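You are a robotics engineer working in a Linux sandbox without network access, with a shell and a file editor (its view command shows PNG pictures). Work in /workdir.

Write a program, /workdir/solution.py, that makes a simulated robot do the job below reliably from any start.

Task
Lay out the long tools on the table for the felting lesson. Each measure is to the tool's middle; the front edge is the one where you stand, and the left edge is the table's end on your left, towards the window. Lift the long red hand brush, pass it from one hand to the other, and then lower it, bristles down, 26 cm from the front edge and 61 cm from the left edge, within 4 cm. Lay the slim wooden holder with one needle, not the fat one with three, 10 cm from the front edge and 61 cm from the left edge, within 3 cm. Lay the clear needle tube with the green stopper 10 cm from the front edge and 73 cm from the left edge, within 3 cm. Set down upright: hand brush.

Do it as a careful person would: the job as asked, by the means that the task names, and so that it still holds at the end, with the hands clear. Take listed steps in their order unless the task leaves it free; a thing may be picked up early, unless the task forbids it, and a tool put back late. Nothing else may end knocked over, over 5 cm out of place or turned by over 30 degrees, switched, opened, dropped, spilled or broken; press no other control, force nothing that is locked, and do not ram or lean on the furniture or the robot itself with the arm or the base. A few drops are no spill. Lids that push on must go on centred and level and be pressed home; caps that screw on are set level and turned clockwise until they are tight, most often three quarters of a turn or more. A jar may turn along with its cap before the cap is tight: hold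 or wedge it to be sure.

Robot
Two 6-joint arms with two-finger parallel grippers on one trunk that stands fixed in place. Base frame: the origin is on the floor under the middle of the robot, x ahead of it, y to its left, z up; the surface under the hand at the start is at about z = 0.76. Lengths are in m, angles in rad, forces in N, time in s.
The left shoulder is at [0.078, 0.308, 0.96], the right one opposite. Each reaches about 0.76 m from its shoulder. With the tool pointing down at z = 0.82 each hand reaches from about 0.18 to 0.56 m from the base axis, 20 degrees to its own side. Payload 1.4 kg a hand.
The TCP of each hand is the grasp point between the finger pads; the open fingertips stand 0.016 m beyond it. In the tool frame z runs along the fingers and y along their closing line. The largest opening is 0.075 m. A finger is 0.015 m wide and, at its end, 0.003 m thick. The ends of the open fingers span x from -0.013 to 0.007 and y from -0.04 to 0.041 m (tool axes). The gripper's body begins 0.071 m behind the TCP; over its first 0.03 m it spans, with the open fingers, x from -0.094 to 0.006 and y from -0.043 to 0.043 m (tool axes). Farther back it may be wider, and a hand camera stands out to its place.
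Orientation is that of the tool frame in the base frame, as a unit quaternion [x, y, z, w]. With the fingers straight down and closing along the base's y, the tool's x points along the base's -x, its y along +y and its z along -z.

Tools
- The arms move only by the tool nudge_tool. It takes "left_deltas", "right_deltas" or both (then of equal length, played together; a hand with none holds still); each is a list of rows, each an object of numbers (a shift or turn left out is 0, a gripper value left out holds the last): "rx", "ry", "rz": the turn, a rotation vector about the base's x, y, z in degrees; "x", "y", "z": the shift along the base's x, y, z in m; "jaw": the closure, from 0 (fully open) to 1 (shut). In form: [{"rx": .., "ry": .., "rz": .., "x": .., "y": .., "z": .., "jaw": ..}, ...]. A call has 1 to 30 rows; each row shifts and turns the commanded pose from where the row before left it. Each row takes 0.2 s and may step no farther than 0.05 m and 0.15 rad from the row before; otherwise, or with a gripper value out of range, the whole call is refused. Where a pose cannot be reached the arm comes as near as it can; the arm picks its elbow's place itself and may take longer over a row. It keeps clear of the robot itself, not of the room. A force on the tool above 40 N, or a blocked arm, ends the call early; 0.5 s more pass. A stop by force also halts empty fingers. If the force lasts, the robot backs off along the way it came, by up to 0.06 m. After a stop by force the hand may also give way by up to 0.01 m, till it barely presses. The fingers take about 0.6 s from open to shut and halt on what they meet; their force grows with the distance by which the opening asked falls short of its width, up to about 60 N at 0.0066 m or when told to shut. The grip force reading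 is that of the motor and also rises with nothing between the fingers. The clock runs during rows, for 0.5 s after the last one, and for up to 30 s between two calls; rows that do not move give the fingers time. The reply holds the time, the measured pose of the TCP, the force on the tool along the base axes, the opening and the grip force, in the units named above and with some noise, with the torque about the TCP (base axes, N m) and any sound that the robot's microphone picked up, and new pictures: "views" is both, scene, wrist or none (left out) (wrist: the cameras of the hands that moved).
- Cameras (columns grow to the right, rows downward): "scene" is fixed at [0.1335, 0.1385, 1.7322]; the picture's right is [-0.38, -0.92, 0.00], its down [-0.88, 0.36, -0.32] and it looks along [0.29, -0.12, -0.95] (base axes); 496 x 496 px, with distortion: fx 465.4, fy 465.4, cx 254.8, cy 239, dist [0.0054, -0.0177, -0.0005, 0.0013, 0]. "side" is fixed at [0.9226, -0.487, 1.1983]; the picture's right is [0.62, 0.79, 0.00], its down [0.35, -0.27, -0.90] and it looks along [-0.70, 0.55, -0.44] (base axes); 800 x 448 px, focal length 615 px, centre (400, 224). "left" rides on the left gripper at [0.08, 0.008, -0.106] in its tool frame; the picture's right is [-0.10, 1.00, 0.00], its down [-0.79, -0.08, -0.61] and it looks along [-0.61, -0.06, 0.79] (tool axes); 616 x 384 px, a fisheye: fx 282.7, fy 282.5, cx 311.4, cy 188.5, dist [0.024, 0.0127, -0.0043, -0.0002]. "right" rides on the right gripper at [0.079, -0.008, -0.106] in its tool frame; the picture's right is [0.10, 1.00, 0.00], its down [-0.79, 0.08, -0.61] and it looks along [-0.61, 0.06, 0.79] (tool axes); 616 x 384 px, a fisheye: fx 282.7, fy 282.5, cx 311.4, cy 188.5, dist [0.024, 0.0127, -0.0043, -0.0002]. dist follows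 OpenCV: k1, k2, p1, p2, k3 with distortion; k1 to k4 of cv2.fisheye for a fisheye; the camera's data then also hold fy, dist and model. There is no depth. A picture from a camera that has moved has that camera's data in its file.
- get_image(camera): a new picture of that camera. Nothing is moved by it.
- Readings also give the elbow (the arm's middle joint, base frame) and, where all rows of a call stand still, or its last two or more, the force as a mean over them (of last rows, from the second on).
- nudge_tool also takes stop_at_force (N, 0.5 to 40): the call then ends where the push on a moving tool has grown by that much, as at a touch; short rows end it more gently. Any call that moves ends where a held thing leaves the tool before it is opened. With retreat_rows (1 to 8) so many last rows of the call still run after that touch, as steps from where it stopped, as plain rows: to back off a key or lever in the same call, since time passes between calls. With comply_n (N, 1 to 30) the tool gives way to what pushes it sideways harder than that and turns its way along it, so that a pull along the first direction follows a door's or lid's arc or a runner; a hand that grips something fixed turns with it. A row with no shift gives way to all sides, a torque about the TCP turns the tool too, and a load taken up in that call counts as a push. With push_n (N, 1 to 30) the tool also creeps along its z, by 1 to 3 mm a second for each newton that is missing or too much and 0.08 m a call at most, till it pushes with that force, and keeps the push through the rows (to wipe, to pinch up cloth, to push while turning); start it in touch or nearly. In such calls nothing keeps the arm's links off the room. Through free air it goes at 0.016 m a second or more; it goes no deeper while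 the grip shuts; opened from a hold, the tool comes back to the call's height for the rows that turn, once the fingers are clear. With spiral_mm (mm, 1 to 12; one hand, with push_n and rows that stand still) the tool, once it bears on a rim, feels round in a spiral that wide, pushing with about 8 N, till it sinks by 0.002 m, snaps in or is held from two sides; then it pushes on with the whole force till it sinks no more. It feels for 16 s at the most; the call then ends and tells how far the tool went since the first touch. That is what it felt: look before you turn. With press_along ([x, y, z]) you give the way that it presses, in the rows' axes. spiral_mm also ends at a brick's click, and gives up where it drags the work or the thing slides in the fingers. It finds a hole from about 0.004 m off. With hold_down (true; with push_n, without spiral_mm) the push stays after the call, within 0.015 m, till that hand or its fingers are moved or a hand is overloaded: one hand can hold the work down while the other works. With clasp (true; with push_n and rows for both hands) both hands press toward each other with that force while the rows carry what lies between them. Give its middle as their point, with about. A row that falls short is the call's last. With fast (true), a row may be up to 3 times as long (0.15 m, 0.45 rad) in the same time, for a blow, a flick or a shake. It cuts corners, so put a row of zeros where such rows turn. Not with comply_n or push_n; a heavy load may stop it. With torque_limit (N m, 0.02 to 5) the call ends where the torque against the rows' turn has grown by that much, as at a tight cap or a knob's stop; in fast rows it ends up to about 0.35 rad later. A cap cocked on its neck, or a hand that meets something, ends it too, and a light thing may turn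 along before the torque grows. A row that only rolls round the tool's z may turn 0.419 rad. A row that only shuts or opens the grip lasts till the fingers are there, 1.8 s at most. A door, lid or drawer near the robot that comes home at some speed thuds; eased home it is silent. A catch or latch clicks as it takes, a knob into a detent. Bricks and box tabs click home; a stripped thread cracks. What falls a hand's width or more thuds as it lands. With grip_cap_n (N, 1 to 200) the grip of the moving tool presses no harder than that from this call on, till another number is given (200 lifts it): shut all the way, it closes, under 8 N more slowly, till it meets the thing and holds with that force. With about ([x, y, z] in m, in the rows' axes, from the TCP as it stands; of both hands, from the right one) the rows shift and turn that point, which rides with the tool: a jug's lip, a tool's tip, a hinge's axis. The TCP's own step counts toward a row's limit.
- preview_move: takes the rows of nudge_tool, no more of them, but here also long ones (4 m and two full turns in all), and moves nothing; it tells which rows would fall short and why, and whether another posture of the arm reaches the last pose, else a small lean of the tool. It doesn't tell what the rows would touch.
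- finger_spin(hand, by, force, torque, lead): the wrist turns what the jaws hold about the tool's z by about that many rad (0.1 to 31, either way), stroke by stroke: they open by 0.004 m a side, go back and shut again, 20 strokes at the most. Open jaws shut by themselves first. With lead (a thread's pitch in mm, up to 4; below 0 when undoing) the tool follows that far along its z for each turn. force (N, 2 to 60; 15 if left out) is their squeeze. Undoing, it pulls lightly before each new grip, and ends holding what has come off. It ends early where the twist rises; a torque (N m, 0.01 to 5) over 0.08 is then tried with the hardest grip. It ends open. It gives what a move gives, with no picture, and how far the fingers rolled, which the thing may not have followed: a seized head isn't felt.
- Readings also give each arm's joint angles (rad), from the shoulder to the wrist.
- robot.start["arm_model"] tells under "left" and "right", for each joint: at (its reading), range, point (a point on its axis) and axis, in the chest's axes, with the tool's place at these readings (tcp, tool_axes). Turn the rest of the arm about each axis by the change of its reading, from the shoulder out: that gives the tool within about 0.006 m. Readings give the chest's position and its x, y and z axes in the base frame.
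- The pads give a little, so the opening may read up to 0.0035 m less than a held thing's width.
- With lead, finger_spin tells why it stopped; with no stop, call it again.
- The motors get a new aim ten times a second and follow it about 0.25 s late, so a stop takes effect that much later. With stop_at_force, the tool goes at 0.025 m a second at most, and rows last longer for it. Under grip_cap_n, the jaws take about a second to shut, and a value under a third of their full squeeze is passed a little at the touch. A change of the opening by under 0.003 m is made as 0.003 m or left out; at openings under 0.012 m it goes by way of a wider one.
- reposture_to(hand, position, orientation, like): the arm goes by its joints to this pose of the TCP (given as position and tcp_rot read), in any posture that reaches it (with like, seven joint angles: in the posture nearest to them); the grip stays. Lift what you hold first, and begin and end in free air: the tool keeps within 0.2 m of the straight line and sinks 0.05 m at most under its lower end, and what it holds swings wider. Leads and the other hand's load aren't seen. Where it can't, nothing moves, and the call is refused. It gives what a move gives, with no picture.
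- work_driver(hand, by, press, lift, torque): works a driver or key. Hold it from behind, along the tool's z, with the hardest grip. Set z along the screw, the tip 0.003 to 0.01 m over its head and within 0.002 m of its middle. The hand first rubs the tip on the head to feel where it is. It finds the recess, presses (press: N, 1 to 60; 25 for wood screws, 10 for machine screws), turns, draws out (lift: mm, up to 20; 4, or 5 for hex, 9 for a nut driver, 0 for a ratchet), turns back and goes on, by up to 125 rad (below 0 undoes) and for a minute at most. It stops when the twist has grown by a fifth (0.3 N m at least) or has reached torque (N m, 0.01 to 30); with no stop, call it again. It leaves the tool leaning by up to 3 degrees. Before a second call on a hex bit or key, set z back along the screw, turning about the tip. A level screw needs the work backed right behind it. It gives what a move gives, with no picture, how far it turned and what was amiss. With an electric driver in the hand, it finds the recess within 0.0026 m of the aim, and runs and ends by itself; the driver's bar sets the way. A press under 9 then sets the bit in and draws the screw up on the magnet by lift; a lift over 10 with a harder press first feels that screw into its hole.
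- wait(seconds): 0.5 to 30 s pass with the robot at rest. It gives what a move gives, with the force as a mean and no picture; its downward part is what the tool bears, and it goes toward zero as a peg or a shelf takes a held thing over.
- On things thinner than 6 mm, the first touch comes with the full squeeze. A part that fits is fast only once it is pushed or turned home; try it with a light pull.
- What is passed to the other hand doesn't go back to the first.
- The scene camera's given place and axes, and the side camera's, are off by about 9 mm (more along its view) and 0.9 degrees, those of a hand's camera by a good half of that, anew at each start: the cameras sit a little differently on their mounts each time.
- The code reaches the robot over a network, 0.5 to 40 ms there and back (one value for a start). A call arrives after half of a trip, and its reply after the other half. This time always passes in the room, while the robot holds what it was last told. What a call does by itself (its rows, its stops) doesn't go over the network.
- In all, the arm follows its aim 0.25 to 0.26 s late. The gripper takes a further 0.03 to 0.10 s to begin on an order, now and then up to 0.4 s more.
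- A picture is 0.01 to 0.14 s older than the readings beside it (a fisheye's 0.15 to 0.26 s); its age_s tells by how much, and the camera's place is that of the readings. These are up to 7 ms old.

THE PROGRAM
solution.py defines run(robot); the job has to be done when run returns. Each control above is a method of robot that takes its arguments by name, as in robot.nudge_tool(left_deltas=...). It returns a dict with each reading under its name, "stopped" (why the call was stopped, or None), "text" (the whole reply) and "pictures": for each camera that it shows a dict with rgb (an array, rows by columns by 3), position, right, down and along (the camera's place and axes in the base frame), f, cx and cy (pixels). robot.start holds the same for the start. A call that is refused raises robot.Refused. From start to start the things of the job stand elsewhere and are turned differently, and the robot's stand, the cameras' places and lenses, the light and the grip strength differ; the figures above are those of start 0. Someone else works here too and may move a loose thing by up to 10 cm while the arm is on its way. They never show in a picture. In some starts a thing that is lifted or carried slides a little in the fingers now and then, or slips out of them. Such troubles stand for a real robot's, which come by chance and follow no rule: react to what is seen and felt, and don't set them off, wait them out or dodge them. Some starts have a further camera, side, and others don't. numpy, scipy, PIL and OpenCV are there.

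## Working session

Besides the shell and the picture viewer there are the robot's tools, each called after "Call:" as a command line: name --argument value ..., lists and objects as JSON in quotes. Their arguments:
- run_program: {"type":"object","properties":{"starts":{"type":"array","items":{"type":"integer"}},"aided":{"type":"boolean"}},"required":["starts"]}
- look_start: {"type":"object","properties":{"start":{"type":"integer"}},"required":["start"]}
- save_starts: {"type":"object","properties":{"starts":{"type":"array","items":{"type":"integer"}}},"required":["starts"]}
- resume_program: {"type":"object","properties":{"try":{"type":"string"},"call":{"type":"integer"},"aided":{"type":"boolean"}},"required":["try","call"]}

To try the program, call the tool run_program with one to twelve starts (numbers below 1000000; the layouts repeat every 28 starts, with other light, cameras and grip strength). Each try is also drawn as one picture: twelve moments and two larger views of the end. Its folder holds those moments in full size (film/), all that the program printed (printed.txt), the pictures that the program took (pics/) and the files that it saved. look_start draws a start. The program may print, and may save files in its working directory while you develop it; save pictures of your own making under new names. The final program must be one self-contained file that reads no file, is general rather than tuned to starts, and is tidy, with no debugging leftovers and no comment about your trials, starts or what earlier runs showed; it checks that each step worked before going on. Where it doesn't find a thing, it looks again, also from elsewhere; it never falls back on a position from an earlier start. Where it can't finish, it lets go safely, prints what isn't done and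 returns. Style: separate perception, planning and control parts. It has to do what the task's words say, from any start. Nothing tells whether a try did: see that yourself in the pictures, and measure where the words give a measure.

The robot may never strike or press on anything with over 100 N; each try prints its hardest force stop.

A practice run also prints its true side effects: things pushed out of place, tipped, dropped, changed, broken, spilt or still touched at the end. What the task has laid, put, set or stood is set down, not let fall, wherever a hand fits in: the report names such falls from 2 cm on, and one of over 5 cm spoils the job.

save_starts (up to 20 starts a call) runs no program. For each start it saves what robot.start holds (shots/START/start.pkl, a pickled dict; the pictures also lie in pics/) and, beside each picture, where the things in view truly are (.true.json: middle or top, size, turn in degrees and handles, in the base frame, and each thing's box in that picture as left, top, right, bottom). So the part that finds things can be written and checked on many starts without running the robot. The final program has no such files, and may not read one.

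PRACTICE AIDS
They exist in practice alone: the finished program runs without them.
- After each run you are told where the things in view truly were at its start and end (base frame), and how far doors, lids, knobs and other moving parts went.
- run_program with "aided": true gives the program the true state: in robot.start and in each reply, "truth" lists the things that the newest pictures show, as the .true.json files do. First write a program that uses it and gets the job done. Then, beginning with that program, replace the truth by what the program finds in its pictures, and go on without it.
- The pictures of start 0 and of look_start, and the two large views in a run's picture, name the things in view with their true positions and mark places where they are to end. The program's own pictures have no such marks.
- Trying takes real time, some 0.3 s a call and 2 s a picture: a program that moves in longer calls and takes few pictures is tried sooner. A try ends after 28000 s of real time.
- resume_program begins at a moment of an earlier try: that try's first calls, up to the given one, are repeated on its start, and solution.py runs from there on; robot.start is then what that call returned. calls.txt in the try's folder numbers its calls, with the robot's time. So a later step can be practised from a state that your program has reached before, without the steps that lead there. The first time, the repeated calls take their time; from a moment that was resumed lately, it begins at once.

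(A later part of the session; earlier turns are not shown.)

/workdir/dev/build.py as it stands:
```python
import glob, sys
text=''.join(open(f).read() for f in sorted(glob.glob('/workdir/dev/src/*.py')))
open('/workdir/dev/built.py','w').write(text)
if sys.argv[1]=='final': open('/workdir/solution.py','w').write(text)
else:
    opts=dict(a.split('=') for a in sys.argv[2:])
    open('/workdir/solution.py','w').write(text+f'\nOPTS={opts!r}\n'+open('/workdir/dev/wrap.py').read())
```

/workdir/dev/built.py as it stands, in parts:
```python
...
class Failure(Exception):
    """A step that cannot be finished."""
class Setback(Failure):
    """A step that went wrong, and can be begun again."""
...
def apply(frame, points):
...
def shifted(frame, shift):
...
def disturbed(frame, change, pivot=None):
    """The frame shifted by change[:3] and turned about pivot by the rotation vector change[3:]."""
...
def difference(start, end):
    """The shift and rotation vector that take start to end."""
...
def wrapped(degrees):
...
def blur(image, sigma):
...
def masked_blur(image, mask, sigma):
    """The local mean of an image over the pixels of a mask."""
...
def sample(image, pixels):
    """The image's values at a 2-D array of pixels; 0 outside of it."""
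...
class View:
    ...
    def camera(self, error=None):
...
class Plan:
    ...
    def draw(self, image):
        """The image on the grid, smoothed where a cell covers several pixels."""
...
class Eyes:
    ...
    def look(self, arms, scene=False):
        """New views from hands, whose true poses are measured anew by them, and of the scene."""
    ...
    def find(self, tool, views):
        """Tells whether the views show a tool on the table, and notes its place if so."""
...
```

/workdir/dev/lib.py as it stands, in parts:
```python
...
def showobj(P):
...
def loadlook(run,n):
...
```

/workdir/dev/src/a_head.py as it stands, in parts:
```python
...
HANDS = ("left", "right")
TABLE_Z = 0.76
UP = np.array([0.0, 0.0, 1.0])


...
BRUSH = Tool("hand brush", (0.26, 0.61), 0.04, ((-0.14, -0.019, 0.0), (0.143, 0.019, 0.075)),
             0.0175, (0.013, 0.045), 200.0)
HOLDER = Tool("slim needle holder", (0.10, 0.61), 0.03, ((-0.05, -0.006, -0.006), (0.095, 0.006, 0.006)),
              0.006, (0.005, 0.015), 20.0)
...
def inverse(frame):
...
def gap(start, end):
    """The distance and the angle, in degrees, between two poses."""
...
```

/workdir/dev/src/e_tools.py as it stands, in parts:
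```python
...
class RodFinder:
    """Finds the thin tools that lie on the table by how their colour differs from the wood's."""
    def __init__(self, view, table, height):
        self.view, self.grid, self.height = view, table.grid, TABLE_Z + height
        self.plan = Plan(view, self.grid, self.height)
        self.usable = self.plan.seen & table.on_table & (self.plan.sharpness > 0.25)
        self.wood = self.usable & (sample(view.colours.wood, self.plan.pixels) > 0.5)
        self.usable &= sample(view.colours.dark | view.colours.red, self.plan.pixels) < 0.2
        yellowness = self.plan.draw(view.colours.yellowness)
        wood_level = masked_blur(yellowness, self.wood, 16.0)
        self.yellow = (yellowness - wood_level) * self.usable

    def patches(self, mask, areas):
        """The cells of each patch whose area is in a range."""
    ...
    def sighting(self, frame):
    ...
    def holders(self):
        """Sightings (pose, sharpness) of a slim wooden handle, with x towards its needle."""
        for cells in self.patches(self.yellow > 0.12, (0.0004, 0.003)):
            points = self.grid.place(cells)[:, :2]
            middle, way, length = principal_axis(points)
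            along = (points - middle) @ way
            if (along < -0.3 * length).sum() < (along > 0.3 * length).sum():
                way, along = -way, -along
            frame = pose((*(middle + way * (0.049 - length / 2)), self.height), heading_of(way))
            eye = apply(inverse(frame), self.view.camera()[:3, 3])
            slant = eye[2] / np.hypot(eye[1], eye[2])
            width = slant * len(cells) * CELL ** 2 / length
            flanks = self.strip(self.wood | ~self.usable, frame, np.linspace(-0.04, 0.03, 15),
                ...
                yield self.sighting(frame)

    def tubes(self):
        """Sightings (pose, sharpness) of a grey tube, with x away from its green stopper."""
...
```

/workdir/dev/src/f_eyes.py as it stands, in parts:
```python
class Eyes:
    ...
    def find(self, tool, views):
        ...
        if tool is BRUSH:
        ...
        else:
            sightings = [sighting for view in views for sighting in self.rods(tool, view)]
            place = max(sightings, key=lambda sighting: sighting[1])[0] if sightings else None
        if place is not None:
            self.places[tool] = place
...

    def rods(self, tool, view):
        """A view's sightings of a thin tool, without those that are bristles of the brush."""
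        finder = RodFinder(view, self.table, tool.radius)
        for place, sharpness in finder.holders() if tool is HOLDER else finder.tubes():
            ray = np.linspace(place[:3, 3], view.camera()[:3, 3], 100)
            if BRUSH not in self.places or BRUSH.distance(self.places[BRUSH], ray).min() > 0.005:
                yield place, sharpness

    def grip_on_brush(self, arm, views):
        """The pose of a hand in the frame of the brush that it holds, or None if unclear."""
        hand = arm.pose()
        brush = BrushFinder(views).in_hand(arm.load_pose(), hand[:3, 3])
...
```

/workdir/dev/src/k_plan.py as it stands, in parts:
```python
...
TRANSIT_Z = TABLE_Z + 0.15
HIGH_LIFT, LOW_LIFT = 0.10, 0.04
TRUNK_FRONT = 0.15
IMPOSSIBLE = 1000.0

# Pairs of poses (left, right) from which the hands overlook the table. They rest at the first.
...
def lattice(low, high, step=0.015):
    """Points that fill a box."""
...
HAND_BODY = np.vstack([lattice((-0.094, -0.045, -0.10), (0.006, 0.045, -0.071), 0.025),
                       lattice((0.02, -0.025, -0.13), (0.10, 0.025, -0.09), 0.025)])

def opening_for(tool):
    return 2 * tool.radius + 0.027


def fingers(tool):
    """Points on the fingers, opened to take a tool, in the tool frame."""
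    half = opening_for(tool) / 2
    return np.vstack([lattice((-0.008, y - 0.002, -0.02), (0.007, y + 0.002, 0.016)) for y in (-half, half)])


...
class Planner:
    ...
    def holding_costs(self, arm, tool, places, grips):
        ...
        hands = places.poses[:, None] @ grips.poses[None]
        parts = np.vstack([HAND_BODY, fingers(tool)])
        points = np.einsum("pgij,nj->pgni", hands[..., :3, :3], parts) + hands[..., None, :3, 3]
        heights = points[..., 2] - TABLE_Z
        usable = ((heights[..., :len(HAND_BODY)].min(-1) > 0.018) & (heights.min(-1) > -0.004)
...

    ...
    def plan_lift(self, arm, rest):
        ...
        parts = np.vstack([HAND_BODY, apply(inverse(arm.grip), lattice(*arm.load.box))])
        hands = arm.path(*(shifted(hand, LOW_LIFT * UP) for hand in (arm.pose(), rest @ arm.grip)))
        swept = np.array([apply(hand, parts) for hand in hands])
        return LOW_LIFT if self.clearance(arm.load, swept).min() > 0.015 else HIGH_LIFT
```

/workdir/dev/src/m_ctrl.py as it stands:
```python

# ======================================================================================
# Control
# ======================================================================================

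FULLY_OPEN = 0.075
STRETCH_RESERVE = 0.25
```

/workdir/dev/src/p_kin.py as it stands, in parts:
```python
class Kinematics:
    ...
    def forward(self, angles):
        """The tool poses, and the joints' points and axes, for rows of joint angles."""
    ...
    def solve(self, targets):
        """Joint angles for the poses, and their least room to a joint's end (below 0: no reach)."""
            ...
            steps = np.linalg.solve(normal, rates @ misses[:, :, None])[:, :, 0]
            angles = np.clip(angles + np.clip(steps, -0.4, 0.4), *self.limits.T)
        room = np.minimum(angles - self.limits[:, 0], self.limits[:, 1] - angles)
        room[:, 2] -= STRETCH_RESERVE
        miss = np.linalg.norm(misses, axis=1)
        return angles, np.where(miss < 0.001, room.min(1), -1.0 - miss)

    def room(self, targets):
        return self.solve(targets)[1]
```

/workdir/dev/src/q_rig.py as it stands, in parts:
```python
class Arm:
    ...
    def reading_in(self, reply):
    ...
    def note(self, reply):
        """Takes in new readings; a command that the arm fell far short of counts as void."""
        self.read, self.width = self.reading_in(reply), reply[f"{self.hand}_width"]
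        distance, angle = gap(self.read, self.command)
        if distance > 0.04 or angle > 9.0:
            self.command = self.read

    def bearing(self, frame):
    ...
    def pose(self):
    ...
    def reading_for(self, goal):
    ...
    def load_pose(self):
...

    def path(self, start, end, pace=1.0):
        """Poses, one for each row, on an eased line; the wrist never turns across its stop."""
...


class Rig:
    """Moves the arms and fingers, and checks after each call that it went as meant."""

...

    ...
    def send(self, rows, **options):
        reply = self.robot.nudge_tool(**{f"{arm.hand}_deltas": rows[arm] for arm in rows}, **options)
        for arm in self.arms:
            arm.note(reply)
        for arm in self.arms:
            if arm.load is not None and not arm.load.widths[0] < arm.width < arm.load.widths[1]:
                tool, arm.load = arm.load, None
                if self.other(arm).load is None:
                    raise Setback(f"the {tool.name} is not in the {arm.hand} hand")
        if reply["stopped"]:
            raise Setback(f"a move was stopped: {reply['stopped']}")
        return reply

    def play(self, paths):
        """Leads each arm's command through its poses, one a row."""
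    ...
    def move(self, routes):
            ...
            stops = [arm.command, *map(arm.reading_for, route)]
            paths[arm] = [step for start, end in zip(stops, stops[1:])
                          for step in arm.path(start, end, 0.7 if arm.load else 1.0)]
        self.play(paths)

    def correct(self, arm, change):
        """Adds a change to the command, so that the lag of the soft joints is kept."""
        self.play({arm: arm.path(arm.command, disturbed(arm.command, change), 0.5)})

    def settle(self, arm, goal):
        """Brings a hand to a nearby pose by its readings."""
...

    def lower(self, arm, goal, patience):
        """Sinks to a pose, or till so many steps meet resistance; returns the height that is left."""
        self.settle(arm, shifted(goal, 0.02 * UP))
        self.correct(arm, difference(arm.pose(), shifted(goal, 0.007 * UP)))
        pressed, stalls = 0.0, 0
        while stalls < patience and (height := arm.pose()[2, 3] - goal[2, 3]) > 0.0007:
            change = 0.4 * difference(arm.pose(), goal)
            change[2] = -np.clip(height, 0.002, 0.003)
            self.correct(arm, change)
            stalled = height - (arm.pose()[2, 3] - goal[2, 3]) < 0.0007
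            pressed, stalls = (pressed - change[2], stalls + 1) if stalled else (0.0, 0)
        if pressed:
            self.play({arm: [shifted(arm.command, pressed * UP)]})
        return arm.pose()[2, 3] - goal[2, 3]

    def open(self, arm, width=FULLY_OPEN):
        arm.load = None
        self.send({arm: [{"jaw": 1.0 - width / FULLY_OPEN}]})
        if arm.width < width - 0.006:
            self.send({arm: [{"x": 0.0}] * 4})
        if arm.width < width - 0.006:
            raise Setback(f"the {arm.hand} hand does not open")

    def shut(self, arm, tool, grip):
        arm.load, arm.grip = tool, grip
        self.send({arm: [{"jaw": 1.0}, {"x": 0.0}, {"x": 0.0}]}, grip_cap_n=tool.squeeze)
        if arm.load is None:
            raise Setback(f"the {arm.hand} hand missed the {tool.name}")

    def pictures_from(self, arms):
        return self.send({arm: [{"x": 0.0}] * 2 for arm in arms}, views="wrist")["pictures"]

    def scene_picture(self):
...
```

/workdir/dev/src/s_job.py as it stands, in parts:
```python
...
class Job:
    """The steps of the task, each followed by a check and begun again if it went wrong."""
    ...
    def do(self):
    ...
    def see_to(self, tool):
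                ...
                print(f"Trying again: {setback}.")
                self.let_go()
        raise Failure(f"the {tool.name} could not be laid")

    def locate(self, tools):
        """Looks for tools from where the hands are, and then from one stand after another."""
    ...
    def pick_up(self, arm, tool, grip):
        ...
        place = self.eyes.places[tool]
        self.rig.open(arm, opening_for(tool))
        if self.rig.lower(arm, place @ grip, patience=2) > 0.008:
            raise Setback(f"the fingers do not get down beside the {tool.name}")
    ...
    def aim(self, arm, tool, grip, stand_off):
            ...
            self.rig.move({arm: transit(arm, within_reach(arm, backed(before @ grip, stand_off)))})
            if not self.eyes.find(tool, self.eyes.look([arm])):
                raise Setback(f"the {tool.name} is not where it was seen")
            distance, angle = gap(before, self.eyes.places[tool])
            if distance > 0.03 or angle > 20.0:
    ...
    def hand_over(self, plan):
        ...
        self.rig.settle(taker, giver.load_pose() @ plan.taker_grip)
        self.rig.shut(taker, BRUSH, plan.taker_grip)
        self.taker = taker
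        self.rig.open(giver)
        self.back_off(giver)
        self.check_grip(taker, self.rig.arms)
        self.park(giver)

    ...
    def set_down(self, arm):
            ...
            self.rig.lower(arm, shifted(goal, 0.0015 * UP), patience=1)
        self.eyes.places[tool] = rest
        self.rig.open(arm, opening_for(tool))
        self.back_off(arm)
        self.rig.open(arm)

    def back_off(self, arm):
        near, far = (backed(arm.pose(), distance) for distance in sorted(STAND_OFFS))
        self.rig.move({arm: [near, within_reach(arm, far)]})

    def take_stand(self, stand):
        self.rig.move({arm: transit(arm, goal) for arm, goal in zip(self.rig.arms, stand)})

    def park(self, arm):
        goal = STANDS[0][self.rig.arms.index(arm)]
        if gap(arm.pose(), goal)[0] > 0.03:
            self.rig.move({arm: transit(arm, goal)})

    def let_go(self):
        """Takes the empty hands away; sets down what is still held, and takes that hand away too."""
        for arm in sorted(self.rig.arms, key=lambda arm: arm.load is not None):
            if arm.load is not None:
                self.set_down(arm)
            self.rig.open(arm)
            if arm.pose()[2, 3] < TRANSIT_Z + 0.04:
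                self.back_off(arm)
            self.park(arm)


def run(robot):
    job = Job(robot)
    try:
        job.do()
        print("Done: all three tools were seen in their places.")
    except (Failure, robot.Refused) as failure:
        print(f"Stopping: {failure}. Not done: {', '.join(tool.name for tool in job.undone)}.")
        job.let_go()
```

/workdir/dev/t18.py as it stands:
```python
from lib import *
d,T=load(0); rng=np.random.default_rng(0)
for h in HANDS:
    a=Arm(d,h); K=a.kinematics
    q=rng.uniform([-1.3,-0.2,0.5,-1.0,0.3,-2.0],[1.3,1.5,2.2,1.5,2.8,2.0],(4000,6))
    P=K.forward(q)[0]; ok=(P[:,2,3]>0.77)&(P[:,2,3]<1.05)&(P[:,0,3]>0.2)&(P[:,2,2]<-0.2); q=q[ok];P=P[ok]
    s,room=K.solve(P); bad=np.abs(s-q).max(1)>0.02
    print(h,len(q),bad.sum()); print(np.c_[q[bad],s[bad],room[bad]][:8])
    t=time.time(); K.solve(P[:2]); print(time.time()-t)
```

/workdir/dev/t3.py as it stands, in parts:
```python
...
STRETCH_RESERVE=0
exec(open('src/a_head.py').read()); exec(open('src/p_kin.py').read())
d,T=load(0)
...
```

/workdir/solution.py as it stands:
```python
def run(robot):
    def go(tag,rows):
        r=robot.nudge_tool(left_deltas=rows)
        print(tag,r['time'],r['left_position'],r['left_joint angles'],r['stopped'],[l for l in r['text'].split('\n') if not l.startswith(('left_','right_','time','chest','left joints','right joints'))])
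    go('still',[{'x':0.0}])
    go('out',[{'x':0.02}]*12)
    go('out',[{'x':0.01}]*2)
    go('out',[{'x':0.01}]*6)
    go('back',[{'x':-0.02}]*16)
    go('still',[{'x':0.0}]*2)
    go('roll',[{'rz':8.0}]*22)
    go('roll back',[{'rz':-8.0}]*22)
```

```bash
cd /workdir/dev/src; python - <<'EOF'
import re
def sub(f,a,b,n=1):
    s=open(f).read(); assert s.count(a)>=1,(f,a); open(f,'w').write(s.replace(a,b) if n==0 else s.replace(a,b,n))
sub('m_ctrl.py','STRETCH_RESERVE = 0.25\n','STRAIGHTEST_ELBOW = 0.5  # a straighter arm sags and shakes\n\n\n')
sub('p_kin.py','''            angles = np.clip(angles + np.clip(steps, -0.4, 0.4), *self.limits.T)
''','''            angles += np.clip(steps, -0.4, 0.4)
            angles[:, :-1] = np.clip(angles[:, :-1], *self.limits[:-1].T)
        angles[:, -1] = np.radians(wrapped(np.degrees(angles[:, -1])))
''')
sub('p_kin.py','''        room[:, 2] -= STRETCH_RESERVE
''','''        room[:, 2] = np.minimum(room[:, 2], 0.4 * (angles[:, 2] - STRAIGHTEST_ELBOW))
''')
sub('p_kin.py','''        return self.solve(targets)[1]
''','''        return self.solve(targets)[1]

    def path(self, start, end, pace=1.0):
        """Poses, one for each row, on an eased line between the joint angles of two poses."""
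        first, last = self.solve([start, end])[0]

        def poses_at(shares):
            return self.forward(first + np.outer(shares, last - first))[0]

        steps = [gap(*pair) for pair in itertools.pairwise(poses_at(np.linspace(0.0, 1.0, 9)))]
        rows = 8.0 * np.max(np.divide(steps, (0.028, 5.0))) / pace
        phases = np.linspace(0.0, np.pi, int(rows + np.sqrt(rows)) + 2)[1:]
        return list(poses_at((1.0 - np.cos(phases)) / 2))


''')
s=open('q_rig.py').read()
a=s.index('    def path(self, start'); b=s.index('class Rig:')
s=s[:a].rstrip()+'\n\n\n'+s[b:]
open('q_rig.py','w').write(s)
sub('q_rig.py','''        """Takes in new readings; a command that the arm fell far short of counts as void."""
        self.read, self.width = self.reading_in(reply), reply[f"{self.hand}_width"]
        distance, angle = gap(self.read, self.command)
        if distance > 0.04 or angle > 9.0:
            self.command = self.read
''','''        self.read, self.width = self.reading_in(reply), reply[f"{self.hand}_width"]
''')
sub('q_rig.py','''        reply = self.robot.nudge_tool(**{f"{arm.hand}_deltas": rows[arm] for arm in rows}, **options)
        for arm in self.arms:
            arm.note(reply)
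        for arm in self.arms:
''','''        try:
            reply = self.robot.nudge_tool(**{f"{arm.hand}_deltas": rows[arm] for arm in rows}, **options)
        except self.robot.Refused as refusal:
            for arm in rows:
                arm.command = arm.read
            raise Setback(f"a move was refused: {refusal}") from refusal
        cut_short = reply["stopped"] or ("out of reach" if "out of reach" in reply["text"] else None)
        for arm in self.arms:
            arm.note(reply)
            if cut_short and arm in rows:
                arm.command = arm.read
        for arm in self.arms:
''')
sub('q_rig.py','''        if reply["stopped"]:
            raise Setback(f"a move was stopped: {reply['stopped']}")
''','''        if cut_short:
            raise Setback(f"a move was cut short: {cut_short}")
''')
sub('q_rig.py','''            paths[arm] = [step for start, end in zip(stops, stops[1:])
                          for step in arm.path(start, end, 0.7 if arm.load else 1.0)]
''','''            paths[arm] = [step for start, end in itertools.pairwise(stops)
                          for step in arm.kinematics.path(start, end, 0.7 if arm.load else 1.0)]
''')
sub('q_rig.py','''        self.play({arm: arm.path(arm.command, disturbed(arm.command, change), 0.5)})
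''','''        self.play({arm: arm.kinematics.path(arm.command, disturbed(arm.command, change), 0.5)})
''')
s=open('q_rig.py').read()
a=s.index('    def lower(self'); b=s.index('    def open(self')
s=s[:a]+'''    def lower(self, arm, goal, patience):
        """Sinks to a pose, or till it is held up; returns the height that is left.

        Close to the pose, so many steps without way count as a touch. Higher up it takes more
        of them, since the joints' friction stalls the hand too.
        """
        self.settle(arm, shifted(goal, 0.02 * UP))
        self.correct(arm, difference(arm.pose(), shifted(goal, 0.007 * UP)))
        stalls = 0
        while (height := arm.pose()[2, 3] - goal[2, 3]) > 0.0007:
            if stalls >= (patience if height < 0.004 else 5):
                break
            change = 0.4 * difference(arm.pose(), goal)
            change[2] = -np.clip(height, 0.002, 0.003)
            self.correct(arm, change)
            stalls = stalls + 1 if height - (arm.pose()[2, 3] - goal[2, 3]) < 0.0007 else 0
        if stalls or arm.load is not None:
            self.relax(arm, goal)
        return arm.pose()[2, 3] - goal[2, 3]

    def relax(self, arm, goal):
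        """Leaves the load to the table, so that the arm does not spring when it lets go."""
        slack = arm.reading_for(goal)
        slack[:3, 3] = arm.read[:3, 3]
        self.play({arm: arm.kinematics.path(arm.command, slack, 0.2)})

    def release(self, arm, width):
        """Opens a little at first, so that the fingers steady the load while it settles."""
        self.open(arm, arm.width + 0.005)
        self.open(arm, width)

'''+s[b:]
open('q_rig.py','w').write(s)

# planning
sub('k_plan.py','''def opening_for(tool):
    return 2 * tool.radius + 0.027


def fingers(tool):
    """Points on the fingers, opened to take a tool, in the tool frame."""
    half = opening_for(tool) / 2
    return np.vstack([lattice((-0.008, y - 0.002, -0.02), (0.007, y + 0.002, 0.016)) for y in (-half, half)])
''','''def opening_for(tool, grip):
    on_handle = tool is BRUSH and grip[0, 3] < 0.0
    return HANDLE_OPENING if on_handle else 2 * tool.radius + 0.027


def hand_parts(opening):
    """Points on the gripper's body, followed by points on its open fingers."""
    finger = lattice((-0.008, -0.002, -0.02), (0.007, 0.002, 0.016))
    return np.vstack([HAND_BODY, finger - (0.0, opening / 2, 0.0), finger + (0.0, opening / 2, 0.0)])
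''')
sub('k_plan.py','TRUNK_FRONT = 0.15\n','TRUNK_FRONT = 0.15\nHANDLE_OPENING = 0.046\n')
sub('k_plan.py','''        parts = np.vstack([HAND_BODY, fingers(tool)])
        points = np.einsum("pgij,nj->pgni", hands[..., :3, :3], parts) + hands[..., None, :3, 3]
''','''        parts = np.array([hand_parts(opening_for(tool, grip)) for grip in grips.poses])
        points = parts @ hands[..., :3, :3].swapaxes(-1, -2) + hands[..., None, :3, 3]
''')
sub('k_plan.py','''        hands = arm.path(*(shifted(hand, LOW_LIFT * UP) for hand in (arm.pose(), rest @ arm.grip)))
''','''        hands = arm.kinematics.path(*(shifted(hand, LOW_LIFT * UP) for hand in (arm.pose(), rest @ arm.grip)))
''')
sub('s_job.py','''        self.rig.open(arm, opening_for(tool))
        if self.rig.lower''','''        self.rig.open(arm, opening_for(tool, grip))
        if self.rig.lower''')
sub('s_job.py','''        self.eyes.places[tool] = rest
        self.rig.open(arm, opening_for(tool))
        self.back_off(arm)
        self.rig.open(arm)
''','''        self.eyes.places[tool] = rest
        self.leave(arm)

    def set_down_here(self, arm):
        """Lowers what a hand holds straight down, as it is, and lets go of it."""
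        tool = arm.load
        points = [*apply(arm.load_pose(), lattice(*tool.box)), *apply(arm.pose(), hand_parts(arm.width))]
        self.rig.lower(arm, shifted(arm.pose(), (TABLE_Z - np.min(points, 0)[2]) * UP), patience=2)
        self.eyes.places[tool] = arm.load_pose()
        self.leave(arm)

    def leave(self, arm):
        self.rig.release(arm, opening_for(arm.load, arm.grip))
        self.back_off(arm)
        self.rig.open(arm)
''')
s=open('s_job.py').read()
a=s.index('    def let_go(self'); 
s=s[:a]+'''    def let_go(self):
        """Takes the empty hands away; sets down what is still held, and takes that hand away too."""
        for arm in sorted(self.rig.arms, key=lambda arm: arm.load is not None):
            for set_down in (self.set_down, self.set_down, self.set_down_here, self.set_down_here):
                try:
                    if arm.load is not None:
                        set_down(arm)
                    if arm.pose()[2, 3] < TRANSIT_Z + 0.04:
                        self.rig.open(arm, min(arm.width + 0.01, FULLY_OPEN))
                        self.back_off(arm)
                    self.rig.open(arm)
                    self.park(arm)
                    break
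                except Setback as setback:
                    print(f"While clearing the {arm.hand} hand: {setback}.")


def run(robot):
    job = Job(robot)
    try:
        job.do()
        print("Done: all three tools were seen in their places.")
    except Failure as failure:
        print(f"Stopping: {failure}. Not done: {', '.join(tool.name for tool in job.undone)}.")
        job.let_go()
'''
open('s_job.py','w').write(s)
sub('s_job.py','''                self.let_go()
        raise Failure(f"the {tool.name} could not be laid")''','''                self.let_go()
                if any(arm.load for arm in self.rig.arms):
                    break
        raise Failure(f"the {tool.name} could not be laid")''')
EOF
cd ..; python t18.py; python t14.py
```

```text
left 1059 0
[]
0.0065765380859375
right 1047 0
[]
0.006863594055175781
0 left handle [0.438 0.19  0.824] h-52 l22 b0 meet [0.47 0.05 0.86] y-90.0 p0.0 r0.0 rest [ 0.537 -0.074  0.813] h80 l29 b0 0.26 0.7
      slim needle holder right [ 0.38  -0.257  0.777] h-90 l10 b0 -> [0.387 0.    0.777] h-0 l10 b0 [0.39  0.    0.766] y0.0 p0.0 r0.0 0.1 1.3
      needle tube right [ 0.473 -0.25   0.777] h-0 l10 b0 -> [ 0.387 -0.12   0.777] h-0 l10 b0 [ 0.39  -0.12   0.769] y0.0 p0.0 r0.0 0.04 1.1
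1 right handle [ 0.453 -0.033  0.824] h91 l22 b0 meet [ 0.47 -0.05  0.86] y90.0 p0.0 r0.0 rest [0.537 0.074 0.813] h-80 l29 b0 0.26 0.9
      slim needle holder right [ 0.38  -0.257  0.777] h-90 l10 b0 -> [0.387 0.    0.777] h-0 l10 b0 [0.39  0.    0.766] y0.0 p0.0 r0.0 0.04 1.7
      needle tube right [ 0.473 -0.251  0.777] h-0 l10 b0 -> [ 0.387 -0.12   0.777] h-0 l10 b0 [ 0.39  -0.12   0.769] y0.0 p0.0 r0.0 0.04 1.6
2 right head [0.491 0.065 0.813] h-4 l36 b0 meet [0.48 0.05 0.86] y-90.0 p0.0 r0.0 rest [0.581 0.102 0.824] h-70 l36 b0 0.26 0.9
      slim needle holder right [ 0.43  -0.207  0.777] h-90 l17 b0 -> [0.437 0.05  0.777] h-0 l17 b0 [0.44  0.05  0.766] y0.0 p0.0 r0.0 0.04 1.7
      needle tube right [ 0.523 -0.201  0.777] h-0 l10 b0 -> [ 0.437 -0.07   0.777] h-0 l10 b0 [ 0.44  -0.07   0.769] y0.0 p0.0 r0.0 0.04 1.7
3 right handle [0.352 0.06  0.824] h69 l22 b0 meet [0.42 0.05 0.86] y90.0 p0.0 r0.0 rest [0.5   0.175 0.813] h-90 l22 b0 0.26 0.9
      slim needle holder left [ 0.33  -0.157  0.777] h-90 l24 b0 -> [0.337 0.1   0.777] h-0 l24 b0 [0.34  0.1   0.766] y0.0 p0.0 r0.0 0.04 1.6
      needle tube right [ 0.423 -0.151  0.777] h-0 l10 b0 -> [ 0.337 -0.02   0.777] h-0 l10 b0 [ 0.34  -0.02   0.769] y0.0 p0.0 r0.0 0.04 1.7
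4 right handle [0.442 0.088 0.824] h71 l29 b0 meet [0.48 0.   0.86] y90.0 p0.0 r0.0 rest [0.574 0.12  0.813] h-70 l29 b0 0.26 0.9
      slim needle holder right [ 0.43  -0.207  0.777] h-90 l17 b0 -> [0.437 0.05  0.777] h-0 l17 b0 [0.44  0.05  0.766] y0.0 p0.0 r0.0 0.04 1.6
      needle tube right [ 0.523 -0.201  0.777] h-0 l10 b0 -> [ 0.437 -0.07   0.777] h-0 l10 b0 [ 0.44  -0.07   0.769] y0.0 p0.0 r0.0 0.04 1.6
5 right handle [ 0.345 -0.093  0.824] h46 l22 b0 meet [ 0.47 -0.05  0.86] y90.0 p0.0 r0.0 rest [0.537 0.074 0.813] h-80 l29 b0 0.26 0.9
      slim needle holder right [ 0.38  -0.257  0.777] h-90 l10 b0 -> [0.387 0.    0.777] h-0 l10 b0 [0.39  0.    0.766] y0.0 p0.0 r0.0 0.04 1.7
      needle tube right [ 0.473 -0.251  0.777] h-0 l10 b0 -> [ 0.387 -0.12   0.777] h-0 l10 b0 [ 0.39  -0.12   0.769] y0.0 p0.0 r0.0 0.04 1.6
6 right handle [0.421 0.013 0.824] h34 l29 b0 meet [0.47 0.   0.86] y90.0 p0.0 r0.0 rest [0.537 0.124 0.813] h-80 l22 b0 0.26 0.9
7 left handle [0.361 0.306 0.824] h-36 l22 b0 meet [0.42 0.05 0.86] y-90.0 p0.0 r0.0 rest [ 0.5   -0.025  0.813] h90 l22 b0 0.26 0.9
8 left head [0.429 0.253 0.813] h-63 l22 b0 meet [0.47 0.05 0.86] y90.0 p0.0 r0.0 rest [ 0.54  -0.004  0.824] h80 l36 b0 0.26 0.9
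9 right handle [0.498 0.047 0.824] h69 l29 b0 meet [0.47 0.   0.86] y90.0 p0.0 r0.0 rest [0.537 0.074 0.813] h-80 l22 b0 0.26 0.9
10 right handle [0.337 0.076 0.824] h3 l36 b0 meet [0.47 0.05 0.86] y90.0 p0.0 r0.0 rest [0.537 0.174 0.813] h-80 l22 b0 0.26 0.7
11 left handle [0.493 0.25  0.824] h-54 l22 b0 meet [0.48 0.05 0.86] y-90.0 p0.0 r0.0 rest [ 0.574 -0.07   0.813] h70 l36 b0 0.26 0.9
      slim needle holder right [ 0.43  -0.257  0.777] h-90 l10 b0 -> [0.437 0.    0.777] h-0 l10 b0 [0.44  0.    0.766] y0.0 p0.0 r0.0 0.1 1.6
      needle tube right [ 0.523 -0.251  0.777] h-0 l10 b0 -> [ 0.437 -0.12   0.777] h-0 l10 b0 [ 0.44  -0.12   0.769] y0.0 p0.0 r0.0 0.04 1.7
12 left head [0.438 0.282 0.813] h-80 l22 b0 meet [0.48 0.05 0.86] y90.0 p0.0 r0.0 rest [0.572 0.002 0.824] h60 l36 b0 0.26 0.9
13 right handle [0.435 0.092 0.824] h64 l29 b0 meet [0.47 0.   0.86] y90.0 p0.0 r0.0 rest [0.537 0.124 0.813] h-80 l22 b0 0.26 0.9
14 left handle [0.452 0.432 0.824] h-68 l22 b-0 meet [0.47 0.05 0.86] y-90.0 p0.0 r0.0 rest [0.524 0.03  0.813] h70 l36 b0 0.26 0.9
15 left head [0.27  0.245 0.813] h55 l22 b0 meet [0.42 0.05 0.86] y90.0 p0.0 r0.0 rest [ 0.49  -0.004  0.824] h80 l22 b0 0.26 0.9
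16 right head [0.43  0.045 0.813] h85 l22 b0 meet [0.47 0.   0.86] y-90.0 p0.0 r0.0 rest [0.54  0.104 0.824] h-80 l29 b0 0.26 0.9
17 left handle [0.545 0.257 0.824] h-100 l22 b-0 meet [0.47 0.05 0.86] y-90.0 p0.0 r0.0 rest [ 0.537 -0.074  0.813] h80 l29 b0 0.26 0.9
18 right head [0.433 0.069 0.813] h25 l22 b0 meet [0.48 0.   0.86] y-90.0 p0.0 r0.0 rest [0.581 0.102 0.824] h-70 l36 b0 0.26 0.9
19 left handle [0.418 0.158 0.824] h-68 l22 b-0 meet [0.47 0.05 0.86] y-90.0 p0.0 r0.0 rest [ 0.537 -0.024  0.813] h80 l29 b0 0.26 0.9
20 left handle [0.342 0.235 0.824] h-4 l22 b0 meet [0.47 0.05 0.86] y-90.0 p0.0 r0.0 rest [ 0.537 -0.024  0.813] h80 l29 b0 0.26 0.9
21 left head [0.475 0.186 0.813] h-51 l22 b0 meet [0.47 0.   0.86] y90.0 p0.0 r0.0 rest [ 0.54  -0.054  0.824] h80 l29 b0 0.26 0.9
22 right head [ 0.473 -0.002  0.813] h68 l22 b0 meet [0.47 0.   0.86] y-90.0 p0.0 r0.0 rest [0.54  0.054 0.824] h-80 l29 b0 0.26 0.9
23 left handle [0.438 0.123 0.824] h37 l22 b0 meet [0.47 0.05 0.86] y-90.0 p0.0 r0.0 rest [ 0.537 -0.024  0.813] h80 l29 b0 0.26 0.9
24 left head [0.382 0.124 0.813] h-34 l22 b0 meet [0.47 0.05 0.86] y90.0 p0.0 r0.0 rest [ 0.54  -0.004  0.824] h80 l36 b0 0.26 1.0
25 left head [0.491 0.167 0.813] h-82 l22 b0 meet [0.47 0.05 0.86] y90.0 p0.0 r0.0 rest [ 0.54  -0.004  0.824] h80 l36 b0 0.26 0.8
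26 left handle [0.425 0.087 0.824] h64 l22 b0 meet [0.42 0.05 0.86] y-90.0 p0.0 r0.0 rest [ 0.5   -0.075  0.813] h90 l22 b0 0.26 0.9
      slim needle holder right [ 0.33  -0.257  0.777] h-90 l10 b0 -> [0.337 0.    0.777] h-0 l10 b0 [0.34  0.    0.766] y0.0 p0.0 r0.0 0.04 1.7
      needle tube right [ 0.423 -0.251  0.777] h-0 l10 b0 -> [ 0.337 -0.12   0.777] h-0 l10 b0 [ 0.34  -0.12   0.769] y0.0 p0.0 r0.0 0.04 1.8
27 right head [0.386 0.048 0.813] h93 l22 b0 meet [0.48 0.   0.86] y-90.0 p0.0 r0.0 rest [0.581 0.102 0.824] h-70 l36 b0 0.26 0.8
[array([0.16]), array([0.17])]
[array([0.09]), array([0.23])]
[array([0.24]), array([0.15])]
[array([0.38]), array([0.28])]
[array([0.36]), array([0.29])]
```

```bash
cd /workdir/dev/src; cat > ../ed.py <<'EOF'
def sub(f,a,b):
    f='/workdir/dev/src/'+f; s=open(f).read(); assert s.count(a)==1,(f,s.count(a),a); open(f,'w').write(s.replace(a,b))
def between(f,a,b,new):
    f='/workdir/dev/src/'+f; s=open(f).read(); i=s.index(a); j=s.index(b,i) if b else len(s); open(f,'w').write(s[:i]+new+s[j:])
EOF
cd ..; python - <<'EOF'
from ed import *
sub('s_job.py','''        self.rig.shut(taker, BRUSH, plan.taker_grip)
        self.taker = taker
''','''        try:
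            self.rig.shut(taker, BRUSH, plan.taker_grip)
        finally:
            if taker.load is not None:
                self.taker, giver.load = taker, None
''')
sub('e_tools.py','''        self.usable &= sample(view.colours.dark | view.colours.red, self.plan.pixels) < 0.2
        yellowness = self.plan.draw(view.colours.yellowness)
        wood_level = masked_blur(yellowness, self.wood, 16.0)
        self.yellow = (yellowness - wood_level) * self.usable
''','''        self.usable &= sample(view.colours.dark | view.colours.red, self.plan.pixels) < 0.2
        yellowness = self.plan.draw(view.colours.yellowness)
        plain = np.abs(yellowness - masked_blur(yellowness, self.wood, 16.0)) < 0.05
        self.yellow = (yellowness - masked_blur(yellowness, self.wood & plain, 16.0)) * self.usable
''')
sub('e_tools.py','''        for cells in self.patches(self.yellow > 0.12, (0.0004, 0.003)):
''','''        peaks = ndimage.maximum_filter(blur(self.yellow, 1.5), 21)
        for cells in self.patches(self.yellow > np.clip(0.5 * peaks, 0.075, 0.13), (0.0004, 0.003)):
''')
sub('f_eyes.py','''            sightings = [sighting for view in views for sighting in self.rods(tool, view)]
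            place = max(sightings, key=lambda sighting: sighting[1])[0] if sightings else None
''','''            sightings = [sighting for view in views for sighting in self.rods(tool, view)]
            place = max(sightings, key=lambda sighting: sighting[1])[0] if sightings else None
''')
between('f_eyes.py','    def rods(self','    def grip_on_brush','''    def rods(self, tool, view):
        """A view's sightings (pose, worth) of a thin tool; one near the last is worth more."""
        finder = RodFinder(view, self.table, tool.radius)
        for place, sharpness in finder.holders() if tool is HOLDER else finder.tubes():
            ray = np.linspace(place[:3, 3], view.camera()[:3, 3], 100)
            bristles = BRUSH in self.places and BRUSH.distance(self.places[BRUSH], ray).min() < 0.005
            if place[0, 3] < FARTHEST_REACH and not bristles:
                moved = gap(self.places.get(tool, place), place)[0]
                yield place, sharpness / (1.0 + (moved / 0.15) ** 2)

''')
sub('a_head.py','TABLE_Z = 0.76\n','TABLE_Z = 0.76\nFARTHEST_REACH = 0.66\n')
EOF
cat > t19.py <<'EOF'
from lib import *
import sys,os
N={'h':'slim wooden needle holder','t':'spare needle tube'}
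for run in sys.argv[1:]:
    st={'h':[0,0,[]],'t':[0,0,[]]}
    for f in sorted(glob.glob(f'/workdir/runs/{run}/look*.pkl')):
        n=int(f[-7:-4]); D,V,M=loadlook(run,n)
        for k,v in enumerate(V):
            for nm,r in (('h',0.006),('t',0.009)):
                t=D['truth'].get(N[nm])
                if not t or t['centre'][2]>0.775: continue
                F=RodFinder(v,M,r); S=[s for s in (F.holders() if nm=='h' else F.tubes()) if s[0][0,3]<0.66]
                G=apply(D['F'],t['centre']); c=np.round((G[:2]-F.grid.low)/CELL).astype(int)
                vis=F.usable[c[0]-40:c[0]+40,c[1]-40:c[1]+40].mean()>0.97
                good=[s for s in S if np.linalg.norm(s[0][:2,3]-G[:2])<0.025]
                for s in S:
                    if np.linalg.norm(s[0][:2,3]-G[:2])>=0.025: print('FALSE',run,n,k,nm,showobj(s[0]),round(s[1],2),G)
                if vis:
                    st[nm][0]+=1; st[nm][1]+=bool(good)
                    if not good: print('MISS',run,n,k,nm,'scene' if not v.on_hand else 'hand')
                for s in good: st[nm][2].append(apply(inverse(s[0]),G)[:2]*1000)
    print(run,[(k,a,b,np.round(np.mean(e,0),1),np.round(np.std(e,0),1)) for k,(a,b,e) in st.items() if e])
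EOF
(python t19.py 007_start17 007_start2 > /tmp/o1 &  python t19.py 007_start3 006_start0 > /tmp/o2; wait); cat /tmp/o1 /tmp/o2; time python t12.py 40
```

```text
FALSE 007_start17 12 0 h [0.513 0.183 0.766] y78.9 p0.0 r0.0 0.87 [ 0.377 -0.267  0.766]
FALSE 007_start17 14 0 h [0.51  0.185 0.766] y79.6 p0.0 r0.0 0.89 [ 0.377 -0.267  0.766]
FALSE 007_start17 27 0 h [0.435 0.159 0.766] y-55.9 p0.0 r0.0 1.32 [ 0.377 -0.267  0.766]
FALSE 007_start17 156 1 h [0.561 0.143 0.766] y34.8 p0.0 r0.0 0.37 [ 0.377 -0.012  0.766]
007_start17 [('h', 14, 14, array([-5. , -3.4]), array([5.1, 3.7])), ('t', 12, 12, array([ 6.1, -7.7]), array([0.7, 1.7]))]
FALSE 007_start2 37 0 h [ 0.508 -0.15   0.766] y-90.8 p0.0 r0.0 0.4 [ 0.43  -0.21   0.766]
FALSE 007_start2 43 1 h [ 0.442 -0.03   0.766] y94.6 p0.0 r0.0 0.65 [ 0.43  -0.21   0.766]
007_start2 [('h', 3, 3, array([-7., -0.]), array([1.3, 0.6])), ('t', 4, 4, array([ 5.3, -0.2]), array([0.4, 1.7]))]
FALSE 007_start3 9 1 h [ 0.638 -0.15   0.766] y176.8 p0.0 r0.0 0.3 [ 0.329 -0.162  0.766]
FALSE 007_start3 41 0 h [0.52  0.165 0.766] y-85.8 p0.0 r0.0 1.15 [ 0.329 -0.162  0.766]
MISS 007_start3 70 0 t hand
007_start3 [('h', 19, 19, array([-9.1, -0.3]), array([1.1, 1.1])), ('t', 18, 17, array([ 7.1, -0.7]), array([2.4, 0.7]))]
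FALSE 006_start0 9 2 h [0.512 0.068 0.766] y-49.4 p0.0 r0.0 0.42 [ 0.378 -0.267  0.766]
MISS 006_start0 40 2 t scene
MISS 006_start0 78 0 t hand
MISS 006_start0 90 1 t hand
MISS 006_start0 90 2 t scene
MISS 006_start0 92 1 t hand
MISS 006_start0 92 2 t scene
006_start0 [('h', 16, 16, array([-4.9, -4.2]), array([5.7, 4.3])), ('t', 17, 11, array([ 5.6, -8.9]), array([0.5, 0.9]))]
BAD h ('shot', 0) 0 scene [132.1 336.3   0. ] [ 0.   0.  38.1] 0.41895175
BAD h ('shot', 1) 1 right [ 66.3 357.5   0. ] [ 0.   0.  -5.6] 0.43288514
BAD h ('shot', 13) 1 right [101.1 452.    0. ] [  0.    0.  153.9] 0.31639194
BAD h ('shot', 17) 0 scene [470.4 125.4   0. ] [  0.    0.  -14.3] 0.46905598
BAD h ('shot', 21) 1 right [ -0.5 -21.1   0. ] [ 0.   0.  -0.1] 0.6338104
no brush ('run', 15) 1
BAD h ('run', 24) 3 left [ 70.7 299.6   0. ] [ 0.   0.  29.9] 0.30540594
BAD h ('run', 24) 12 right [ 77.6 312.6   0. ] [  0.    0.  152.9] 0.37473863
1.5787711143493652
98 [-0.553 -6.392 -0.106] [51.177 80.717 22.226]
109 [-5.957  2.612  0.328] [1.546 5.09  0.866]
83 [-0.803  1.    -0.09   0.034  0.01  -0.023] [1.675 3.668 0.39  0.171 0.129 0.347]
{'h': [(2, 1), (8, 0), (9, 0), (12, 1), (18, 1), (20, 0), (22, 0), (23, 0), (28, 0), (29, 0), (32, 1), (3, 4), (3, 8), (3, 12), (6, 8), (6, 12), (15, 4), (15, 8), (15, 12), (22, 8), (22, 10), (22, 12), (24, 8), (11, 6), (11, 8), (11, 10)], 't': [(9, 0), (21, 1), (28, 0), (3, 8), (6, 6), (6, 8), (15, 8), (15, 12), (22, 6), (22, 8), (24, 6), (24, 8), (11, 6), (11, 8)]}
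real	2m23.285s
user	2m17.612s
sys	0m4.108s
```

```bash
cd /workdir/dev; python - <<'EOF'
from ed import *
sub('s_job.py','''            if not self.eyes.find(tool, self.eyes.look([arm])):
                raise''','''            if not self.eyes.find(tool, self.eyes.look([arm])):
                del self.eyes.places[tool]
                raise''')
EOF
python build.py dev
```

```text
(no output)
```

Call:
run_program --starts '[2,15,11,12]' --aided true

```text
start 2: the program ran to its end; ended at 225 s after 123 calls; force stops 0; side effects: none; picture: runs/012_start2/film.png
truly, at the start (base frame, m): hand brush middle [0.566, 0.06, 0.799], turned 176.0 degrees; craft table top [0.83, -0.1, 0.76], turned -90.0 degrees; slim wooden needle holder middle [0.43, -0.21, 0.766], turned 0.0 degrees; spare needle tube middle [0.526, -0.201, 0.769], turned -90.0 degrees; needle peg middle [0.429, -0.254, 0.766], turned 0.0 degrees; needle tube stopper middle [0.48, -0.201, 0.769], turned -90.0 degrees; spare felting needle middle [0.528, -0.199, 0.764], turned -90.0 degrees
truly, at the end (base frame, m): hand brush middle [0.597, 0.05, 0.799], turned -70.0 degrees; slim wooden needle holder middle [0.427, 0.049, 0.766], turned 90.0 degrees; spare needle tube middle [0.443, -0.071, 0.769], turned -90.0 degrees; needle tube stopper middle [0.396, -0.071, 0.769], turned -90.0 degrees; spare felting needle middle [0.444, -0.072, 0.765], turned -90.0 degrees; spare felting needle middle [0.444, -0.07, 0.764], turned -90.0 degrees
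truly, parts that move: notions drawer slides from 0 (shut) to 300 (open) mm: 0 at the start, 0 to 0 on the way, 0 at the end; kitchen scale tare button slides from 0 (shut) to 2 (open) mm: -0 at the start, -0 to -0 on the way, -0 at the end; clear needle guard slides from 0 (shut) to 22 (open) mm: -0 at the start, -0 to -0 on the way, -0 at the end; guard lock collar turns from 0 (shut) to 60 (open) degrees: -0 at the start, -0 to -0 on the way, -0 at the end; tool drawer slides from 0 (shut) to 300 (open) mm: 0 at the start, 0 to 0 on the way, 0 at the end
Done: all three tools were seen in their places.
calls 123 sim 223.4 real 460

start 15: the program ran to its end; ended at 223 s after 118 calls; force stops 0; side effects: none; picture: runs/012_start15/film.png
truly, at the start (base frame, m): hand brush middle [0.313, 0.306, 0.799], turned -125.0 degrees; craft table top [0.73, -0.1, 0.76], turned -90.0 degrees; slim wooden needle holder middle [0.33, -0.21, 0.766], turned 0.0 degrees; spare needle tube middle [0.426, -0.201, 0.769], turned -90.0 degrees; needle tube stopper middle [0.38, -0.201, 0.769], turned -90.0 degrees; needle peg middle [0.329, -0.254, 0.766], turned 0.0 degrees; spare felting needle middle [0.428, -0.199, 0.764], turned -90.0 degrees; spare felting needle middle [0.428, -0.201, 0.765], turned -89.0 degrees; punch cap middle [0.589, -0.227, 0.775], turned -85.0 degrees; wooden holder handle middle [0.613, -0.199, 0.773], turned -90.0 degrees; clear needle guard middle [0.618, -0.045, 0.786], slid to -0.0 (shut 0.0, open 0.022); guard lock collar middle [0.626, -0.055, 0.786], turned to -0.0 degrees (shut 0.0, open 60.0); seven-needle felting punch middle [0.644, -0.081, 0.786], turned 36.0 degrees; wooden three-needle holder middle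 [0.645, -0.199, 0.773], turned -90.0 degrees; yellow wool tuft middle [0.621, 0.33, 0.769]; lilac wool tuft middle [0.567, 0.4, 0.771]
truly, at the end (base frame, m): hand brush middle [0.503, 0.047, 0.799], turned 79.0 degrees; craft table top [0.73, -0.1, 0.76], turned -90.0 degrees; slim wooden needle holder middle [0.329, 0.044, 0.766], turned 91.0 degrees; spare needle tube middle [0.344, -0.075, 0.769], turned -90.0 degrees; kitchen scale tare button middle [0.564, 0.485, 0.779], slid to -0.0 (shut 0.0, open 0.002); lilac wool tuft middle [0.567, 0.4, 0.771]; needle tube stopper middle [0.297, -0.075, 0.769], turned -90.0 degrees; spare felting needle middle [0.346, -0.075, 0.765], turned -89.0 degrees; spare felting needle middle [0.346, -0.073, 0.764], turned -90.0 degrees; punch cap middle [0.589, -0.227, 0.775], turned -85.0 degrees; white foam block middle [0.627, -0.353, 0.77]; yellow wool tuft middle [0.621, 0.33, 0.769]
truly, parts that move: clear needle guard slides from 0 (shut) to 22 (open) mm: -0 at the start, -0 to -0 on the way, -0 at the end; guard lock collar turns from 0 (shut) to 60 (open) degrees: -0 at the start, -0 to -0 on the way, -0 at the end; kitchen scale tare button slides from 0 (shut) to 2 (open) mm: -0 at the start, -0 to -0 on the way, -0 at the end; tool drawer slides from 0 (shut) to 300 (open) mm: 0 at the start, 0 to 0 on the way, 0 at the end
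Done: all three tools were seen in their places.
calls 118 sim 221.4 real 460

start 11: the program ran to its end; ended at 216 s after 119 calls; force stops 0; side effects: none; picture: runs/012_start11/film.png
truly, at the start (base frame, m): hand brush middle [0.525, 0.206, 0.799], turned -54.0 degrees; craft table top [0.83, -0.15, 0.76], turned -90.0 degrees; slim wooden needle holder middle [0.43, -0.26, 0.766], turned 0.0 degrees; spare needle tube middle [0.526, -0.251, 0.769], turned -90.0 degrees; needle peg middle [0.429, -0.304, 0.766], turned 0.0 degrees; short felting needle middle [0.43, -0.325, 0.766], turned 0.0 degrees; needle tube stopper middle [0.48, -0.251, 0.769], turned -90.0 degrees; spare felting needle middle [0.528, -0.249, 0.764], turned -90.0 degrees; spare felting needle middle [0.528, -0.251, 0.765], turned -89.0 degrees; punch cap middle [0.689, -0.277, 0.775], turned -85.0 degrees; wooden holder handle middle [0.713, -0.249, 0.773], turned -90.0 degrees; kitchen scale tare button middle [0.664, 0.435, 0.779], slid to -0.0 (shut 0.0, open 0.002)
truly, at the end (base frame, m): hand brush middle [0.605, -0.004, 0.799], turned -111.0 degrees; craft table top [0.83, -0.15, 0.76], turned -90.0 degrees; slim wooden needle holder middle [0.431, -0.003, 0.766], turned 90.0 degrees; spare needle tube middle [0.445, -0.125, 0.769], turned -90.0 degrees; needle tube stopper middle [0.399, -0.124, 0.769], turned -90.0 degrees; spare felting needle middle [0.447, -0.126, 0.765], turned -90.0 degrees; spare felting needle middle [0.447, -0.123, 0.764], turned -90.0 degrees
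truly, parts that move: kitchen scale tare button slides from 0 (shut) to 2 (open) mm: -0 at the start, -0 to -0 on the way, -0 at the end; clear needle guard slides from 0 (shut) to 22 (open) mm: -0 at the start, -0 to -0 on the way, -0 at the end; guard lock collar turns from 0 (shut) to 60 (open) degrees: -0 at the start, -0 to -0 on the way, -0 at the end; tool drawer slides from 0 (shut) to 300 (open) mm: 0 at the start, 0 to 0 on the way, 0 at the end
Done: all three tools were seen in their places.
calls 119 sim 214.2 real 451

start 12: the program ran to its end; ended at 236 s after 131 calls; force stops 0; side effects: none; picture: runs/012_start12/film.png
truly, at the start (base frame, m): hand brush middle [0.451, 0.208, 0.799], turned 100.0 degrees; craft table top [0.83, -0.1, 0.76], turned -90.0 degrees; slim wooden needle holder middle [0.43, -0.21, 0.766], turned 0.0 degrees; spare needle tube middle [0.526, -0.201, 0.769], turned -90.0 degrees; needle peg middle [0.429, -0.254, 0.766], turned 0.0 degrees; needle tube stopper middle [0.48, -0.201, 0.769], turned -90.0 degrees; short felting needle middle [0.43, -0.275, 0.766], turned 0.0 degrees; spare felting needle middle [0.528, -0.199, 0.764], turned -90.0 degrees; spare felting needle middle [0.528, -0.201, 0.765], turned -89.0 degrees; punch cap middle [0.689, -0.227, 0.775], turned -85.0 degrees
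truly, at the end (base frame, m): hand brush middle [0.598, 0.049, 0.799], turned 60.0 degrees; craft table top [0.83, -0.1, 0.76], turned -90.0 degrees; slim wooden needle holder middle [0.431, 0.049, 0.766], turned 90.0 degrees; spare needle tube middle [0.442, -0.071, 0.769], turned -89.0 degrees; needle tube stopper middle [0.395, -0.071, 0.769], turned -89.0 degrees; spare felting needle middle [0.443, -0.072, 0.765], turned -89.0 degrees; spare felting needle middle [0.443, -0.069, 0.764], turned -90.0 degrees; notions drawer middle [0.549, -0.52, 0.664], slid to 0.0 (shut 0.0, open 0.3)
truly, parts that move: kitchen scale tare button slides from 0 (shut) to 2 (open) mm: -0 at the start, -0 to -0 on the way, -0 at the end; clear needle guard slides from 0 (shut) to 22 (open) mm: -0 at the start, -0 to -0 on the way, -0 at the end; tool drawer slides from 0 (shut) to 300 (open) mm: 0 at the start, 0 to 0 on the way, 0 at the end; guard lock collar turns from 0 (shut) to 60 (open) degrees: -0 at the start, -0 to -0 on the way, -0 at the end; notions drawer slides from 0 (shut) to 300 (open) mm: 0 at the start, 0 to 0 on the way, 0 at the end
Done: all three tools were seen in their places.
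calls 131 sim 233.6 real 484
```

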